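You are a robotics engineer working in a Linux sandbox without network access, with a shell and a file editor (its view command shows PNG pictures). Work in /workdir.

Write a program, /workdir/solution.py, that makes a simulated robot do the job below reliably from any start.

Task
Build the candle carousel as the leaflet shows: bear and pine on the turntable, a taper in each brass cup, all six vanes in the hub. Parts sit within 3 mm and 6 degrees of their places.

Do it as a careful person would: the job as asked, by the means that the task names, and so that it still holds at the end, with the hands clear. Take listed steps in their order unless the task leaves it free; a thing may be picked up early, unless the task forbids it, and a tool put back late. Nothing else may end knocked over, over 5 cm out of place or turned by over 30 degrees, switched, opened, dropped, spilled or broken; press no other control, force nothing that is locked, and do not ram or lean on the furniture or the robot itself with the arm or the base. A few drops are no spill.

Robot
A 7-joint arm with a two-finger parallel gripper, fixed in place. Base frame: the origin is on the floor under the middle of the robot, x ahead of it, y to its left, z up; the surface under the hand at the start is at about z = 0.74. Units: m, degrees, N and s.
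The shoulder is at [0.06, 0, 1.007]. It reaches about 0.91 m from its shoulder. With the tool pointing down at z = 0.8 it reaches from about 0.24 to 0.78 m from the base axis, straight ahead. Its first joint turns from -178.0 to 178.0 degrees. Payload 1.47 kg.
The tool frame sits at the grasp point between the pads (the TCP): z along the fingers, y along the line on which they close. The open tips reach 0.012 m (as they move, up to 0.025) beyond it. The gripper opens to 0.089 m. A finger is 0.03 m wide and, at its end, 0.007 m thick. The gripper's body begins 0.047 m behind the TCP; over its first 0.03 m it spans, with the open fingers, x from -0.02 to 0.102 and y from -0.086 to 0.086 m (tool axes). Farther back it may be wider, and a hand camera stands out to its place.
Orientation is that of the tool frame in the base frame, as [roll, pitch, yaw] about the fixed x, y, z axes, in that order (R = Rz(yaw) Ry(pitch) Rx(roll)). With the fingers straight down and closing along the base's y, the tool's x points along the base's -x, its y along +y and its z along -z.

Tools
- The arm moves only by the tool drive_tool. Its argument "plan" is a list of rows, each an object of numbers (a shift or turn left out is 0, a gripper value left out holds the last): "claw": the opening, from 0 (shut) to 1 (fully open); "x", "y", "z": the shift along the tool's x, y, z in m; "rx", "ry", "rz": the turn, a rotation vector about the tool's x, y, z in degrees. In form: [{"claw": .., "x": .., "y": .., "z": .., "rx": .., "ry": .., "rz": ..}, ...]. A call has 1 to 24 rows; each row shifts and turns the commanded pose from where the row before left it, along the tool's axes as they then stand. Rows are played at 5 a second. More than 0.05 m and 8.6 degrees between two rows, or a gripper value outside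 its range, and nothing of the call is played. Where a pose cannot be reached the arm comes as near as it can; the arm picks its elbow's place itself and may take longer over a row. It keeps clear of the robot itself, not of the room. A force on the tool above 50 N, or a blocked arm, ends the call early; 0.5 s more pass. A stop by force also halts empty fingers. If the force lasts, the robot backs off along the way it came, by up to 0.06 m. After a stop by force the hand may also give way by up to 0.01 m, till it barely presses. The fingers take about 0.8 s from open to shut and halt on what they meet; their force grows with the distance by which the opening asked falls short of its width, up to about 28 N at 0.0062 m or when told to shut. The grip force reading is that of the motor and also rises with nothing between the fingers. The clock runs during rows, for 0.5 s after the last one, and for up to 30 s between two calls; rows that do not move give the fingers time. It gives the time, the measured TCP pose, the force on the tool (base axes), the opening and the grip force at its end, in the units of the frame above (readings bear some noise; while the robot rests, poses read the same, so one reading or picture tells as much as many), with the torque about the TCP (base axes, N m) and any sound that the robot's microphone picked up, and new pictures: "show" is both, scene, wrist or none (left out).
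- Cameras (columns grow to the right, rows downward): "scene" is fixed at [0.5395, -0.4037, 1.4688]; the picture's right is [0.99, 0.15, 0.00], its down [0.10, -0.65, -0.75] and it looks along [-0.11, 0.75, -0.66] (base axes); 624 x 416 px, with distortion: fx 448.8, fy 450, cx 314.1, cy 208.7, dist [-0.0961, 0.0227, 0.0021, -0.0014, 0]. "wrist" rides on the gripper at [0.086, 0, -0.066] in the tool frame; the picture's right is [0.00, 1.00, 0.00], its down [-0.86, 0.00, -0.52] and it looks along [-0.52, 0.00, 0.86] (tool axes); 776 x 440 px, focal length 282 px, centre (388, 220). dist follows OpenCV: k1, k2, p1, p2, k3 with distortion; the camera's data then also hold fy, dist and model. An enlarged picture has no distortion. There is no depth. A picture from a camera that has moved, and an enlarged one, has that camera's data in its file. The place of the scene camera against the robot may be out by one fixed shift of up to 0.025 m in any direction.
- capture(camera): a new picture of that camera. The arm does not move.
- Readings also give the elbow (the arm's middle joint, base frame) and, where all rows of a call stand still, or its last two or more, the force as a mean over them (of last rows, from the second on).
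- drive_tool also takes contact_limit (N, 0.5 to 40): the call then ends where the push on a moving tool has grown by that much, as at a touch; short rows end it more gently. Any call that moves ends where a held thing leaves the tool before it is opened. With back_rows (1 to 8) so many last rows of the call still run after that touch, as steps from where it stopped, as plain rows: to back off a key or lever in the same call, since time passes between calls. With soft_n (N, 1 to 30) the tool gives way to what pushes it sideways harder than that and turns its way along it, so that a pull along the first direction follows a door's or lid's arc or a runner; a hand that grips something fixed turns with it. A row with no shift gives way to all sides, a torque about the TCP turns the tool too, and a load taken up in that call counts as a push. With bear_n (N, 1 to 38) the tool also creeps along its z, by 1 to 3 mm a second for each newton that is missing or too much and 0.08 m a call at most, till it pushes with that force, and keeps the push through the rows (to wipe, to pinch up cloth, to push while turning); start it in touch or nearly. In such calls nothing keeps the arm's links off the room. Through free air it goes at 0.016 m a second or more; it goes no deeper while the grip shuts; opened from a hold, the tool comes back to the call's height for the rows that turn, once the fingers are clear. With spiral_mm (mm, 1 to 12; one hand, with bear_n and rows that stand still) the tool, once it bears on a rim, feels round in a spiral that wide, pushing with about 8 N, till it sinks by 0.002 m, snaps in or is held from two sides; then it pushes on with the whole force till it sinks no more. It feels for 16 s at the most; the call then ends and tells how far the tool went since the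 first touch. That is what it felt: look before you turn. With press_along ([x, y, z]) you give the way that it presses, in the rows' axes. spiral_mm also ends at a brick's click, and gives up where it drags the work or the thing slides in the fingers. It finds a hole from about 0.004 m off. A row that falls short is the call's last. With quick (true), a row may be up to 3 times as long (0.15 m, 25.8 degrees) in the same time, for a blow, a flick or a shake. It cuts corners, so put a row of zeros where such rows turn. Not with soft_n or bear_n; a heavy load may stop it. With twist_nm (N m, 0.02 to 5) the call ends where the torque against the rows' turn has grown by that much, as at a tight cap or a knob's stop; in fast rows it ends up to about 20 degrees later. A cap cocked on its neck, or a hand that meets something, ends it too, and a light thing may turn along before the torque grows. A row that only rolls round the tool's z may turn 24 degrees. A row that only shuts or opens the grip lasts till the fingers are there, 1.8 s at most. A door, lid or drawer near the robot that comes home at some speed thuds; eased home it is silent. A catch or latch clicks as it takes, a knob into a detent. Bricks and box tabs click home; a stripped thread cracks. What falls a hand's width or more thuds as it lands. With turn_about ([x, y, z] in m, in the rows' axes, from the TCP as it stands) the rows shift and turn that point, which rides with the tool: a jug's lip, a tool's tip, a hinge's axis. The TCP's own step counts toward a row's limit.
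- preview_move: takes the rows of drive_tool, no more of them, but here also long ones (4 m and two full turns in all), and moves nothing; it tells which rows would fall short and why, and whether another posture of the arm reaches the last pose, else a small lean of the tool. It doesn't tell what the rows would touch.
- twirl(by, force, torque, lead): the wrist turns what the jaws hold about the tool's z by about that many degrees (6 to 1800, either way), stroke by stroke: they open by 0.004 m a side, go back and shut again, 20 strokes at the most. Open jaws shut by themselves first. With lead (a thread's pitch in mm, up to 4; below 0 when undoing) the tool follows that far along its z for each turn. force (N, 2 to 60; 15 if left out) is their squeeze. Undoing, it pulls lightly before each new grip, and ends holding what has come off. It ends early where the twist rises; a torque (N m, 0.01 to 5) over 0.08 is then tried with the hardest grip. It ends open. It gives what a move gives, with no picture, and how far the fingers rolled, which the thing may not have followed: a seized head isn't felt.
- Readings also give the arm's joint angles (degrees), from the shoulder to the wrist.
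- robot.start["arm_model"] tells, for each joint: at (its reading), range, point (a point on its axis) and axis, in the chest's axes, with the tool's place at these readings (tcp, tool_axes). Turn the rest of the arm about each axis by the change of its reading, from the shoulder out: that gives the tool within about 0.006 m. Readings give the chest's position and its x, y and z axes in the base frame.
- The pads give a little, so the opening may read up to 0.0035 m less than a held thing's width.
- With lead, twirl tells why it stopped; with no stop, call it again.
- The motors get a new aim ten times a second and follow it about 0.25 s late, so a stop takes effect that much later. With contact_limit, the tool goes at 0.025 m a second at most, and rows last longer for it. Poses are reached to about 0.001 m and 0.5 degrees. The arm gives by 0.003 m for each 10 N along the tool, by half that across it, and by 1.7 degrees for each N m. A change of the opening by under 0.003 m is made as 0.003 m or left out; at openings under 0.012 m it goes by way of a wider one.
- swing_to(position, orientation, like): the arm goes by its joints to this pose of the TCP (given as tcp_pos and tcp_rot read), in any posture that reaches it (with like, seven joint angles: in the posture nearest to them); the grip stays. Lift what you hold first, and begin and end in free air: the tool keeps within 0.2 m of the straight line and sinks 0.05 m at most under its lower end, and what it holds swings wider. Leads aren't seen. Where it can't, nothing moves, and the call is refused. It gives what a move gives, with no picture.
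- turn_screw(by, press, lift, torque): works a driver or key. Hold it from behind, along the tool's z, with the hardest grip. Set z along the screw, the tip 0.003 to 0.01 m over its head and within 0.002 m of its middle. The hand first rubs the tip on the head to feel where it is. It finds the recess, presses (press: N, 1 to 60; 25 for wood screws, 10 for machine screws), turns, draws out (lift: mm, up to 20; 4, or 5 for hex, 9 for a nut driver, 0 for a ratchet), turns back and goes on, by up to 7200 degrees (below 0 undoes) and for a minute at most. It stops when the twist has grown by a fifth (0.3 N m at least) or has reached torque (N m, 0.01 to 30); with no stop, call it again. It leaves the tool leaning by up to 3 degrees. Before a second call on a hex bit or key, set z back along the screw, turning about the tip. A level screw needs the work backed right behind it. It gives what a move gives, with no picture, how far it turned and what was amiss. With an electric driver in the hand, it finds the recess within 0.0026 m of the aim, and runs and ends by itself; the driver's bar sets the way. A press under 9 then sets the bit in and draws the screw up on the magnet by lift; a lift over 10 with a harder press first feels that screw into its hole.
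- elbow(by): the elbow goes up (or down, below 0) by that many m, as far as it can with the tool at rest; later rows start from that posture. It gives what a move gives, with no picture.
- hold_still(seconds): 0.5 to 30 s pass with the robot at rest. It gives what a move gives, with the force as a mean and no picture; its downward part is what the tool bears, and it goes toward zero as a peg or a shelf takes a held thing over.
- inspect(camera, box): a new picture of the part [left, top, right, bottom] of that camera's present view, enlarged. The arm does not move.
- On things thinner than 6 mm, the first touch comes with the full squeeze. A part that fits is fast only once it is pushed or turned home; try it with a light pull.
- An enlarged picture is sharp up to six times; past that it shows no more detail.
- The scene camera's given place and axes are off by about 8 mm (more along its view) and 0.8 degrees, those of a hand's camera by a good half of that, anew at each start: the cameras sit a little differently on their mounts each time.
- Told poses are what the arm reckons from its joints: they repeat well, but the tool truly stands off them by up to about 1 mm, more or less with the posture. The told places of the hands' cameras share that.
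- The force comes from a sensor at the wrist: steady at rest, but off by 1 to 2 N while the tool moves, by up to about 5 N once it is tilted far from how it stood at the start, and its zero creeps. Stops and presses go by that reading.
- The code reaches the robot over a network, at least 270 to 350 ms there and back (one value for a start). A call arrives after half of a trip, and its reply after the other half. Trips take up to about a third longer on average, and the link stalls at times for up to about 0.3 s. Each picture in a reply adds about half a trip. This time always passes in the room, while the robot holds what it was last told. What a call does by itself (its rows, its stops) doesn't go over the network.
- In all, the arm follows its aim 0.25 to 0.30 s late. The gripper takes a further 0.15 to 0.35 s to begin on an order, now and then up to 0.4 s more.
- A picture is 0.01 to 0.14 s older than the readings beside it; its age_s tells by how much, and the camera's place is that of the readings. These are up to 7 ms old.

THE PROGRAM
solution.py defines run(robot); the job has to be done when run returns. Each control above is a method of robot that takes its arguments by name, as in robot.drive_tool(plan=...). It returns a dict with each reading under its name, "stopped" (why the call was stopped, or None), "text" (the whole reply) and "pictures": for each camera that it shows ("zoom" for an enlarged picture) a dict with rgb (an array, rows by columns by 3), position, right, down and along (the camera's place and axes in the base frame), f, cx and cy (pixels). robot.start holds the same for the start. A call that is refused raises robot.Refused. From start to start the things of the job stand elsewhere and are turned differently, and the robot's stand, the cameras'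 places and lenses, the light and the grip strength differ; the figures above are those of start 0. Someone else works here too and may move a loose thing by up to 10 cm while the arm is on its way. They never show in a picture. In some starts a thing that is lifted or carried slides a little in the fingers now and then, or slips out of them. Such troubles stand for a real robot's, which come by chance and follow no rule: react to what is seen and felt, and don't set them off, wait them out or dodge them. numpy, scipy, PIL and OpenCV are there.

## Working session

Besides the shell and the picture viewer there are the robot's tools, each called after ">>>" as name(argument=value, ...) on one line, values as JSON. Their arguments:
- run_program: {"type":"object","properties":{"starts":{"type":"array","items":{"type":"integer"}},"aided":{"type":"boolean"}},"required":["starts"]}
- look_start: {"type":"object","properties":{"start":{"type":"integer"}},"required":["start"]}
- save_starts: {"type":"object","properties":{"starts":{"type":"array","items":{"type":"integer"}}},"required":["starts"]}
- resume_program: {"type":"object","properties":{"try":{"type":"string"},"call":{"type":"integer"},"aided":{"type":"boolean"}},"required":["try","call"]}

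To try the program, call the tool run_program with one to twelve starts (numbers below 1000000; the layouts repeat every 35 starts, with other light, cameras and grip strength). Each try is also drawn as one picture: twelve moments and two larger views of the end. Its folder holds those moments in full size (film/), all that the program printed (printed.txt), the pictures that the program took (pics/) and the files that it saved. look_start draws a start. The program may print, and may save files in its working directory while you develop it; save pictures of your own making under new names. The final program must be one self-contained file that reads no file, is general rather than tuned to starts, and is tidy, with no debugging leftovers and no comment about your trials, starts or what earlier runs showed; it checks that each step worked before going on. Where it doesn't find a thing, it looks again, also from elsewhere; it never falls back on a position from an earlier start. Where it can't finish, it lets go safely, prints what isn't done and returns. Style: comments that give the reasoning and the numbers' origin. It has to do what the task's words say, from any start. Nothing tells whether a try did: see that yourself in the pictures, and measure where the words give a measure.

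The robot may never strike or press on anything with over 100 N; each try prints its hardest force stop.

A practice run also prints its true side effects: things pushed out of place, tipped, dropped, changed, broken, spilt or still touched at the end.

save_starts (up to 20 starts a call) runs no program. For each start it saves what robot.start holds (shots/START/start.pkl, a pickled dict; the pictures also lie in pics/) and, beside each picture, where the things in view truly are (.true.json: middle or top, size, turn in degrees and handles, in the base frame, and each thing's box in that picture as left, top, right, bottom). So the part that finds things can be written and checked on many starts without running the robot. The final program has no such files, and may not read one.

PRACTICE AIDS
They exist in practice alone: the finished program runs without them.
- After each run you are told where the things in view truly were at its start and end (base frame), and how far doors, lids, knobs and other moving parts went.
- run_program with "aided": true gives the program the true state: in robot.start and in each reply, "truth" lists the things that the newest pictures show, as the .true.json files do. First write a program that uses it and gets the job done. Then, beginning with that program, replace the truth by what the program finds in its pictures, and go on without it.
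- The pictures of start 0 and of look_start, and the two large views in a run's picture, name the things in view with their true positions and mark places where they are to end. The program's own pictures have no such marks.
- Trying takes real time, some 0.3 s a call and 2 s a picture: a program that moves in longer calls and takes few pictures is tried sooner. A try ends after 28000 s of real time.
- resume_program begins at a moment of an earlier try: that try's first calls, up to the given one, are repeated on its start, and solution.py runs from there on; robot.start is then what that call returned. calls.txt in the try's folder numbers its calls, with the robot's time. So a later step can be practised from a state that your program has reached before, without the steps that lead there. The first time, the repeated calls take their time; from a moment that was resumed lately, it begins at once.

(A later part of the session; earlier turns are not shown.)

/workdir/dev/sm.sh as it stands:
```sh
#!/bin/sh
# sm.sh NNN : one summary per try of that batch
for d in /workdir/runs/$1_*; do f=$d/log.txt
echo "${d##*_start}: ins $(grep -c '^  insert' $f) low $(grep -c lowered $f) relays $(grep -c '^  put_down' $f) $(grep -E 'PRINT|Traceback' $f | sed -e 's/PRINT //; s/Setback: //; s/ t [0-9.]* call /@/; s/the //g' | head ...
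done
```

```bash
cd /workdir && ls runs/019 && dev/sm.sh 019 2>&1 | head -150
```

```text
(no output)
```

```bash
cd /workdir && wc -l src/*.py && cat src/00_head.py src/10_geometry.py src/20_shape.py src/30_kit.py
```

```text
    23 src/00_head.py
    67 src/10_geometry.py
   172 src/20_shape.py
   150 src/30_kit.py
   220 src/40_arm.py
   524 src/50_vision.py
   350 src/60_scene.py
   479 src/70_planning.py
   209 src/80_lookout.py
   256 src/90_builder.py
  2450 total
"""Build the candle carousel in the order of its leaflet.

Turntable on the pin, bear and pine in its rings, tapers in the cups, hub on the
spigot, three alternate vanes, then the other three.

Everything is found with the hand camera: a survey from above gives rough places,
and models of the parts are then fitted to the edges in enlarged pictures. Each
part is looked at just before it is taken, again in the fingers together with the
seat it goes into, and once more after it is let go.
"""
import collections
import functools
import itertools

import cv2
import numpy as np
from scipy import ndimage
from scipy.spatial import ConvexHull, cKDTree
from scipy.spatial.transform import Rotation


class Setback(Exception):
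    """A step went wrong in a way that a fresh look and another attempt may mend."""


# ---------------------------------------------------------------------------
# Rigid motions (4 x 4 matrices, metres; angles in degrees unless told)
# ---------------------------------------------------------------------------

MM = 0.001
UP = np.array([0.0, 0.0, 1.0])


def pose(R=np.eye(3), p=(0, 0, 0)):
    T = np.eye(4)
    T[:3, :3], T[:3, 3] = R, p
    return T


def shift(x=0.0, y=0.0, z=0.0):
    return pose(p=(x, y, z))


def turn(vector):
    """Rotation matrix of a rotation vector in radians."""
    return cv2.Rodrigues(np.array(vector, float))[0]


def turn_vector(R):
    return Rotation.from_matrix(R).as_rotvec()


def rot(axis, degrees):
    return pose(turn(np.eye(3)["xyz".index(axis)] * np.radians(degrees)))


def inv(T):
    return pose(T[:3, :3].T, -T[:3, :3].T @ T[:3, 3])


def apply(T, points):
    return np.asarray(points) @ T[:3, :3].T + T[:3, 3]


def unit(v):
    return v / np.maximum(np.linalg.norm(v, axis=-1, keepdims=True), 1e-12)


def nudge(T, step):
    """T shifted by step[:3] and turned about its own origin by step[3:] (outer axes)."""
    return pose(turn(step[3:]) @ T[:3, :3], T[:3, 3] + step[:3])


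def heading(T):
    return np.degrees(np.arctan2(T[1, 0], T[0, 0]))


def lean(T):
    """Angle between the frame's z and the vertical."""
    return np.degrees(np.arccos(np.clip(T[2, 2], -1, 1)))


def gap(A, B):
    """Distance and angle between two poses."""
    return (np.linalg.norm(A[:3, 3] - B[:3, 3]),
            np.degrees(np.linalg.norm(turn_vector(A[:3, :3].T @ B[:3, :3]))))


def wrap(degrees, period=360.0):
    return (degrees + period / 2) % period - period / 2


# ---------------------------------------------------------------------------
# Shapes: edges to fit, convex solids to hide and to bump, all given in mm
# ---------------------------------------------------------------------------

COLOURS = ("table", "wood", "red", "amber", "green", "black", "white", "steel")


def circle(radius, count, centre=(0, 0)):
    a = np.arange(count) * 2 * np.pi / count
    return np.c_[np.cos(a), np.sin(a)] * radius + centre


def rectangle(x0, x1, y0, y1):
    return np.array([(x0, y0), (x1, y0), (x1, y1), (x0, y1)], float)


def level(points, z):
    return np.c_[points, np.full(len(points), z)]


def convex_pieces(outline):
    """Cut an anticlockwise outline into triangles (ear clipping), unless it is convex."""
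    def left(a, b, c):
        return (b - a)[..., 0] * (c - a)[..., 1] - (b - a)[..., 1] * (c - a)[..., 0]

    if (left(np.roll(outline, 1, 0), outline, np.roll(outline, -1, 0)) >= 0).all():
        return [outline]
    rest, pieces = list(outline), []
    while len(rest) > 3:
        for i in range(len(rest)):
            a, b, c = rest[i - 1], rest[i], rest[(i + 1) % len(rest)]
            p = np.array(rest)
            within = (left(a, b, p) > 1e-9) & (left(b, c, p) > 1e-9) & (left(c, a, p) > 1e-9)
            if left(a, b, c) > 1e-9 and not within.any():
                pieces.append(np.array([a, b, c]))
                del rest[i]
                break
        else:
            break
    return pieces + [np.array(rest)]


def skin(hull, spacing):
    """Points on a convex hull, one for each cube of that size; corners come first."""
    points = [hull.points[hull.vertices]]
    for corners in hull.points[hull.simplices]:
        count = int(np.ptp(corners, axis=0).max() / spacing * 1.5) + 1
        i, j = np.triu_indices(count + 1)
        points.append(np.c_[i, j - i, count - j] / count @ corners)
    points = np.vstack(points)
    cubes = np.floor(points / spacing + 0.51).astype(int) @ (1, 2 ** 12, 2 ** 24)
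    return points[np.unique(cubes, return_index=True)[1]]


class Shape:
    """A part as the camera sees it.

    An edge is a row of: both ends, the normals of its two faces, the widths of
    these faces, whether it only shows as an outline (the side of something
    round) and its colour.
    """

    def __init__(self, colour):
        self.colour = colour
        self.rows, self.hulls, self.hull_colours = [], [], []

    def add_edges(self, a, b, n1, n2, w1, w2, soft=False, colour=None, frame=np.eye(4)):
        one = np.ones((len(a), 1))
        R = frame[:3, :3].T
        self.rows.append(np.hstack([
            apply(frame, a * MM), apply(frame, b * MM), one * n1 @ R, one * n2 @ R,
            one * np.reshape(w1, (-1, 1)) * MM, one * np.reshape(w2, (-1, 1)) * MM,
            one * soft, one * COLOURS.index(colour or self.colour)]))

    def add_solid(self, points, colour=None, frame=np.eye(4)):
        self.hulls.append(apply(frame, np.array(points, float) * MM))
        self.hull_colours.append(COLOURS.index(colour or self.colour))
        return self

    def prism(self, outline, z0, z1, colour=None, frame=np.eye(4)):
        """An anticlockwise outline drawn out from z0 to z1."""
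        a = np.array(outline, float)
        b = np.roll(a, -1, 0)
        length = np.linalg.norm(b - a, axis=1)
        side = level(unit(b - a)[:, ::-1] * (1, -1), 0)
        across = np.ptp(a, axis=0).min()
        for z, face in ((z0, -UP), (z1, UP)):
            self.add_edges(level(a, z), level(b, z), side, face, z1 - z0, across,
                           colour=colour, frame=frame)
        self.add_edges(level(a, z0), level(a, z1), side, np.roll(side, 1, 0), length,
                       np.roll(length, 1), colour=colour, frame=frame)
        for piece in convex_pieces(a):
            self.add_solid(np.r_[level(piece, z0), level(piece, z1)], colour, frame)
        return self

    def lathe(self, profile, centre=(0, 0), colour=None, count=48, smooth=False):
        """A turned piece; the profile lists (radius, height) from the bottom up. A smooth one
        shows only its outline."""
        p = np.array([(0, profile[0][1]), *profile, (0, profile[-1][1])], float)
        length = np.linalg.norm(np.diff(p, axis=0), axis=1)
        slope = unit(np.diff(p, axis=0))
        out = unit(circle(1, count) + np.roll(circle(1, count), -1, 0))
        normals = [level(out * dz, -dr) for dr, dz in slope]
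        rings = [level(circle(r, count, centre), z) for r, z in p]
        for i in range(1, len(p) - 1):
            self.add_edges(rings[i], np.roll(rings[i], -1, 0), normals[i - 1], normals[i],
                           length[i - 1], length[i], smooth, colour)
            if p[i + 1, 1] > p[i, 1]:
                self.add_edges(rings[i], rings[i + 1], normals[i], np.roll(normals[i], 1, 0),
                               length[i], length[i], True, colour)
                self.add_solid(np.r_[rings[i][::3], rings[i + 1][::3]], colour)
        return self

    def hole(self, outline, z, face=UP, colour=None):
        """The mouth of a hole in a level face."""
        a = level(outline, z)
        self.add_edges(a, np.roll(a, -1, 0), face, face, 10, 10, colour=colour)
        return self

    def done(self, spacing=2.5):
        """Work out the solids' planes, and a cloud of surface points `spacing` mm apart."""
        self.edges = np.vstack(self.rows) if self.rows else np.zeros((0, 16))
        hulls = [ConvexHull(points) for points in self.hulls]
        planes = [np.unique(hull.equations.round(6), axis=0) for hull in hulls]
        self.planes = np.vstack(planes)
        self.first_plane = np.cumsum([0] + [len(p) for p in planes[:-1]])
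        self.corners = np.vstack(self.hulls)
        self.centre = (self.corners.min(0) + self.corners.max(0)) / 2
        self.radius = np.linalg.norm(self.corners - self.centre, axis=1).max()
        if spacing:
            skins = [skin(hull, spacing * MM) for hull in hulls]
            middles, counts = [s.mean(0) for s in skins], [len(s) for s in skins]
            self.mass_centre = np.average([(s.min(0) + s.max(0)) / 2 for s in skins], axis=0,
                                          weights=[hull.volume for hull in hulls])
            self.cloud = np.vstack(skins)
            self.core = 0.6 * self.cloud + 0.4 * np.repeat(middles, counts, axis=0)
            self.cloud_colours = np.repeat(self.hull_colours, counts)
        return self

    def resting(self, down):
        """The stable pose on a level surface in which `down` points most nearly down."""
        hull = ConvexHull(self.corners)
        normals, heights = hull.equations[:, :3], -hull.equations @ np.r_[self.mass_centre, 1]
        # A face is stable where the foot of the centre of mass lies within the hull.
        feet = self.mass_centre + normals * heights[:, None]
        stable = (feet @ normals.T + hull.equations[:, 3]).max(1) < 0.01 * MM
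        face = np.argmax(np.where(stable, normals @ down, -9))
        axis = unit(np.cross(normals[face], -UP) + (1e-9, 0, 0))
        R = turn(axis * np.arccos(np.clip(-normals[face, 2], -1, 1)))
        return pose(R, (0, 0, -hull.equations[face, 3]))

    def hides(self, points, eye):
        """Which points (own frame) lie behind or within this shape, seen from the eye."""
        reach = np.linalg.norm(eye - points, axis=1)
        ray = (eye - points) / reach[:, None]
        hidden = np.zeros(len(points), bool)
        near = np.linalg.norm(np.cross(self.centre - points, ray), axis=1) < self.radius
        # The solids are shrunk by 0.1 mm, so that an edge is not hidden by its own faces.
        height = points[near] @ self.planes[:, :3].T + self.planes[:, 3] + 0.1 * MM
        rate = ray[near] @ self.planes[:, :3].T
        t = -height / np.where(np.abs(rate) < 1e-9, 1e-9, rate)
        enter = np.maximum.reduceat(np.where(rate < -1e-9, t, 0), self.first_plane, axis=1)
        leave = np.minimum.reduceat(np.where(rate >= -1e-9, t, 9), self.first_plane, axis=1)
        hidden[near] = (np.maximum(enter, 0) < np.minimum(leave, reach[near, None])).any(1)
        return hidden

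    def clearance(self, points):
        """A lower bound of each point's distance (own frame); below 0 within."""
        height = points @ self.planes[:, :3].T + self.planes[:, 3]
        return np.maximum.reduceat(height, self.first_plane, axis=1).min(1)


# ---------------------------------------------------------------------------
# The kit: sizes in mm, measured on the parts; z is up as they are built in
# ---------------------------------------------------------------------------

TABLE = 0.74                # the work surface, as given with the robot
UPRIGHT = rot("x", 90)      # stands an outline up in the x-z plane
CUPS = [rot("z", 90 + 120 * k) @ shift(94.2 * MM, 0, 25 * MM) for k in range(3)]
RINGS = [rot("z", 180 * k) @ shift(39 * MM, 0, 6 * MM) @ rot("z", -90) for k in range(2)]
SOCKETS = [rot("z", 60 * k) @ shift(19.1 * MM, 0, 18 * MM) for k in range(6)]
WASHER = shift(z=28 * MM)   # where the turntable sits on the base
COLLAR = shift(z=135 * MM)  # where the hub sits on the turntable
BORES = [shift(55 * MM * k, 0, 6 * MM) for k in (-1, 0, 1)]
SLOTS = [shift(-12.8 * MM, 65 * MM * k, 24.7 * MM) @ rot("y", 5) for k in (-1, 0, 1)]


def base_shape():
    shape = Shape("red").lathe([(115, 0), (115, 16), (110, 22)], count=96)
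    shape.lathe([(11, 22), (11, 28)], colour="amber")
    shape.lathe([(3, 28), (3, 77), (1.5, 79)], colour="steel")
    for cup in CUPS:
        centre = cup[:2, 3] / MM
        shape.lathe([(16, 22), (16, 23), (13, 23), (13, 40)], centre, "amber")
        shape.hole(circle(11.1, 24, centre), 40, colour="amber")
    return shape.done(4)


def turntable_shape():
    shape = Shape("wood").lathe([(60, 0), (60, 6), (9, 6), (9, 123.1), (13, 130.4), (13, 135),
                                 (5, 135), (5, 149.1), (3.8, 151)])
    for ring in RINGS:
        centre = ring[:2, 3] / MM
        shape.lathe([(17.1, 6), (17.1, 11.7)], centre).hole(circle(15.3, 24, centre), 11.7)
    return shape.done()


def figure_shape(outline, colour):
    """A flat figure on a round foot. The foot's chamfer lies in the shade and shows no edge."""
    shape = Shape("wood").lathe([(14, 1.6), (14, 9.8)])
    shape.add_solid(np.r_[level(circle(12.5, 16), 0), level(circle(14, 16), 1.6)])
    return shape.prism(outline, -3.9, 3.9, colour, UPRIGHT).done()


def pine_shape():
    half = [(3.9, 10), (3.9, 18.5), (18.9, 18.5), (7.9, 34.5), (14.9, 34.5), (4.9, 50.5), (9.9, 50.5)]
    return figure_shape(half + [(0, 67.8)] + [(-x, z) for x, z in reversed(half)], "green")


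def bear_shape():
    return figure_shape([
        (-18.7, 10), (-14.2, 10), (-11.2, 22.1), (-7.4, 10), (-2, 10), (-5, 22.4), (2.1, 23),
        (2.3, 10), (6.6, 10), (8.7, 22), (11.4, 10), (18, 10), (15.3, 14.1), (14.4, 25.2),
        (19.3, 27.6), (25, 27.7), (26.5, 29.7), (23.3, 34.8), (17.9, 38.1), (17.3, 41.2),
        (14.7, 39.9), (9.1, 44.5), (3.6, 41.8), (-5.2, 43.3), (-13, 42.4), (-17.6, 36.7),
        (-19.1, 27.7)], "black")


def taper_shape():
    shape = Shape("amber").lathe([(9, 2.2), (9, 75.8), (3, 85.3)], smooth=True)
    shape.add_solid(np.r_[level(circle(7, 16), 0), level(circle(9, 16), 2.2)])
    return shape.lathe([(0.8, 85.3), (0.8, 91.3)], colour="steel", smooth=True).done()


def hub_shape():
    shape = Shape("red").lathe([(28.3, 0), (28.3, 18)]).hole(circle(5.5, 24), 18)
    for socket in SOCKETS:
        mouth = level(rectangle(-4.25, 4.25, -4.25, 4.25), 0) * MM
        shape.hole(apply(socket, mouth)[:, :2] / MM, 18)
    return shape.hole(circle(5.5, 24), 0, -UP).done()


def vane_shape():
    """The origin is where the peg leaves the shank; x runs out to the blade."""
    shape = Shape("wood").prism(rectangle(-4, 4, -3.9, 3.9), -11.5, 0)
    shape.add_solid(np.r_[level(rectangle(-4, 4, -3.9, 3.9), -11.5),
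                          level(rectangle(-2.5, 2.5, -2.4, 2.4), -13)])
    shape.prism(rectangle(-4, 42, -3.9, 3.9), 0, 11.7)
    blade = [(36, -9), (92, -23), (104, -13), (107, 0), (104, 13), (92, 23), (36, 9)]
    return shape.prism(blade, -1.4, 1.4, frame=shift(z=6 * MM) @ rot("x", 30)).done()


def block_shape():
    shape = Shape("wood").prism(rectangle(-85, 85, -25, 25), 0, 22)
    for bore in BORES:
        shape.hole(circle(10.2, 24, bore[:2, 3] / MM), 22)
    return shape.done(3)


def holder_shape():
    shape = Shape("wood").prism(rectangle(-32.5, 32.5, -90, 90), 0, 8)
    shape.prism(rectangle(-24.6, -2.4, -90, 90), 8, 24)
    for slot in SLOTS:
        shape.hole(rectangle(-4.25, 4.25, -4.25, 4.25) + slot[:2, 3] / MM, 24)
    return shape.done(3)


def leaflet_shape():
    """A card that leans back; its foot lies behind it, out of the arm's way."""
    card = [(-97, 0), (-94.5, 0), (47, 265), (45, 266)]
    return Shape("white").prism(card, -210, 210, frame=rot("z", 90) @ UPRIGHT).done(8)


def spins(step, period):
    return [rot("z", angle) for angle in range(0, period, step)]


class Kind:
    """A sort of thing.

    period: the turn about z after which it looks the same (0 if it is round).
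    doubts: moves that change its looks so little that a fit has to try each of them.
    downs:  the sides that it may rest on, the usual one first; None is standing upright.
    slack:  how far it may lean when it is let go, and still fall onto that side.
    entry:  how far (mm) it sinks from first touching its seat to sitting in it.
    nose:   the point (mm) that meets the seat first.
    """

    def __init__(self, name, count, shape, period, doubts=(np.eye(4),), downs=(None,), slack=0,
                 entry=0, nose=(0, 0, 0)):
        self.name, self.count, self.shape = name, count, shape
        self.period, self.doubts, self.slack = period, doubts, slack
        self.rests = [np.eye(4) if down is None else shape.resting(down) for down in downs]
        self.entry, self.nose = entry * MM, np.array(nose) * MM


# Turned over, a vane looks the same but for its peg.
TURNED_OVER = shift(z=6 * MM) @ rot("x", 180) @ shift(z=-6 * MM)
# A vane may lie propped on something, rolled and pitched about the middle of its blade.
PROPPED = [shift(0.07, 0, 0.006) @ rot("y", pitch) @ rot("x", roll) @ shift(-0.07, 0, -0.006)
           for pitch in (0, 14, -14, -28) for roll in (0, 25, -25)]
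BASE = Kind("base", 1, base_shape(), 120, spins(15, 120))
TURNTABLE = Kind("turntable", 1, turntable_shape(), 180, spins(15, 180), [None, (1, 0, 0.3)], 36, 51)
BEAR = Kind("bear", 1, bear_shape(), 360, spins(180, 360), [None, (0, 1, 0), (0, -1, 0)], 18, 5.7)
PINE = Kind("pine", 1, pine_shape(), 180, downs=[None, (0, 1, 0)], slack=18, entry=5.7)
TAPER = Kind("taper", 3, taper_shape(), 0, downs=[None, (1, 0, 0)], entry=15)
HUB = Kind("hub", 1, hub_shape(), 60, spins(15, 60), [None, (1, 0, 0), (0, 0, 1)], 9, 16)
VANE = Kind("vane", 6, vane_shape(), 360, PROPPED, [(0, 0, -1), (0, 1, 0), (0, -0.5, 0.87)], 27, 13,
            nose=(0, 0, -13))
BLOCK = Kind("candle block", 1, block_shape(), 180)
HOLDER = Kind("vane holder", 2, holder_shape(), 360,
              [spin @ shift(y=y * MM) for spin in spins(180, 360) for y in (0, -14, 14)])
LEAFLET = Kind("leaflet", 1, leaflet_shape(), 360)
# In the order of the search: what is easy to tell comes first, and then explains the rest.
KINDS = (BASE, LEAFLET, TURNTABLE, HUB, TAPER, HOLDER, BLOCK, BEAR, PINE, VANE)
# The steps of the leaflet: each kind of part, what it goes onto, and the seats there.
STEPS = {TURNTABLE: (BASE, [WASHER]), BEAR: (TURNTABLE, RINGS), PINE: (TURNTABLE, RINGS),
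         TAPER: (BASE, CUPS), HUB: (TURNTABLE, [COLLAR]), VANE: (HUB, SOCKETS)}
# Where the kit keeps some of its parts.
STORES = {VANE: (HOLDER, SLOTS), TAPER: (BLOCK, BORES)}
```

```bash
cd /workdir && ls; ls runs | tail -30; cat dev/sm.sh; cat dev/lg.sh
```

```text
__pycache__
dev
pics
runs
shots
solution.py
src
start0
011_start33
012_start0
013_start33
014_start33
015_start12
015_start16
015_start2
015_start22
015_start30
015_start4
015_start5
015_start7
015_start9
016_start2
017_start0
017_start2
018_start105
018_start45
018_start47
018_start51
018_start63
019_start106
019_start109
019_start110
019_start112
019_start114
019_start117
019_start121
019_start127
019_start135
#!/bin/sh
# sm.sh NNN : one summary per try of that batch
for d in /workdir/runs/$1_*; do f=$d/log.txt
echo "${d##*_start}: ins $(grep -c '^  insert' $f) low $(grep -c lowered $f) relays $(grep -c '^  put_down' $f) $(grep -E 'PRINT|Traceback' $f | sed -e 's/PRINT //; s/Setback: //; s/ t [0-9.]* call /@/; s/the //g' | head -${2:-7} | tr '\n' ';')"
done
#!/bin/sh
# lg.sh run from_regex to_regex : condensed log
grep -v '^      #' /workdir/runs/$1/log.txt | sed -n "/${2:-.}/,/${3:-ZZZZ}/p" | sed -e 's/  */ /g' -e 's/\[ /[/g' -e 's/ 0\.[0-9]s$//' -e 's/-0\.0\([],]\)/0\1/g' -e 's/\.0\([],]\)/\1/g' -e 's/vs expected//' -e 's/TRUTH/T/' -e 's/, /,/g' | cut -c1-${W:-150}
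```

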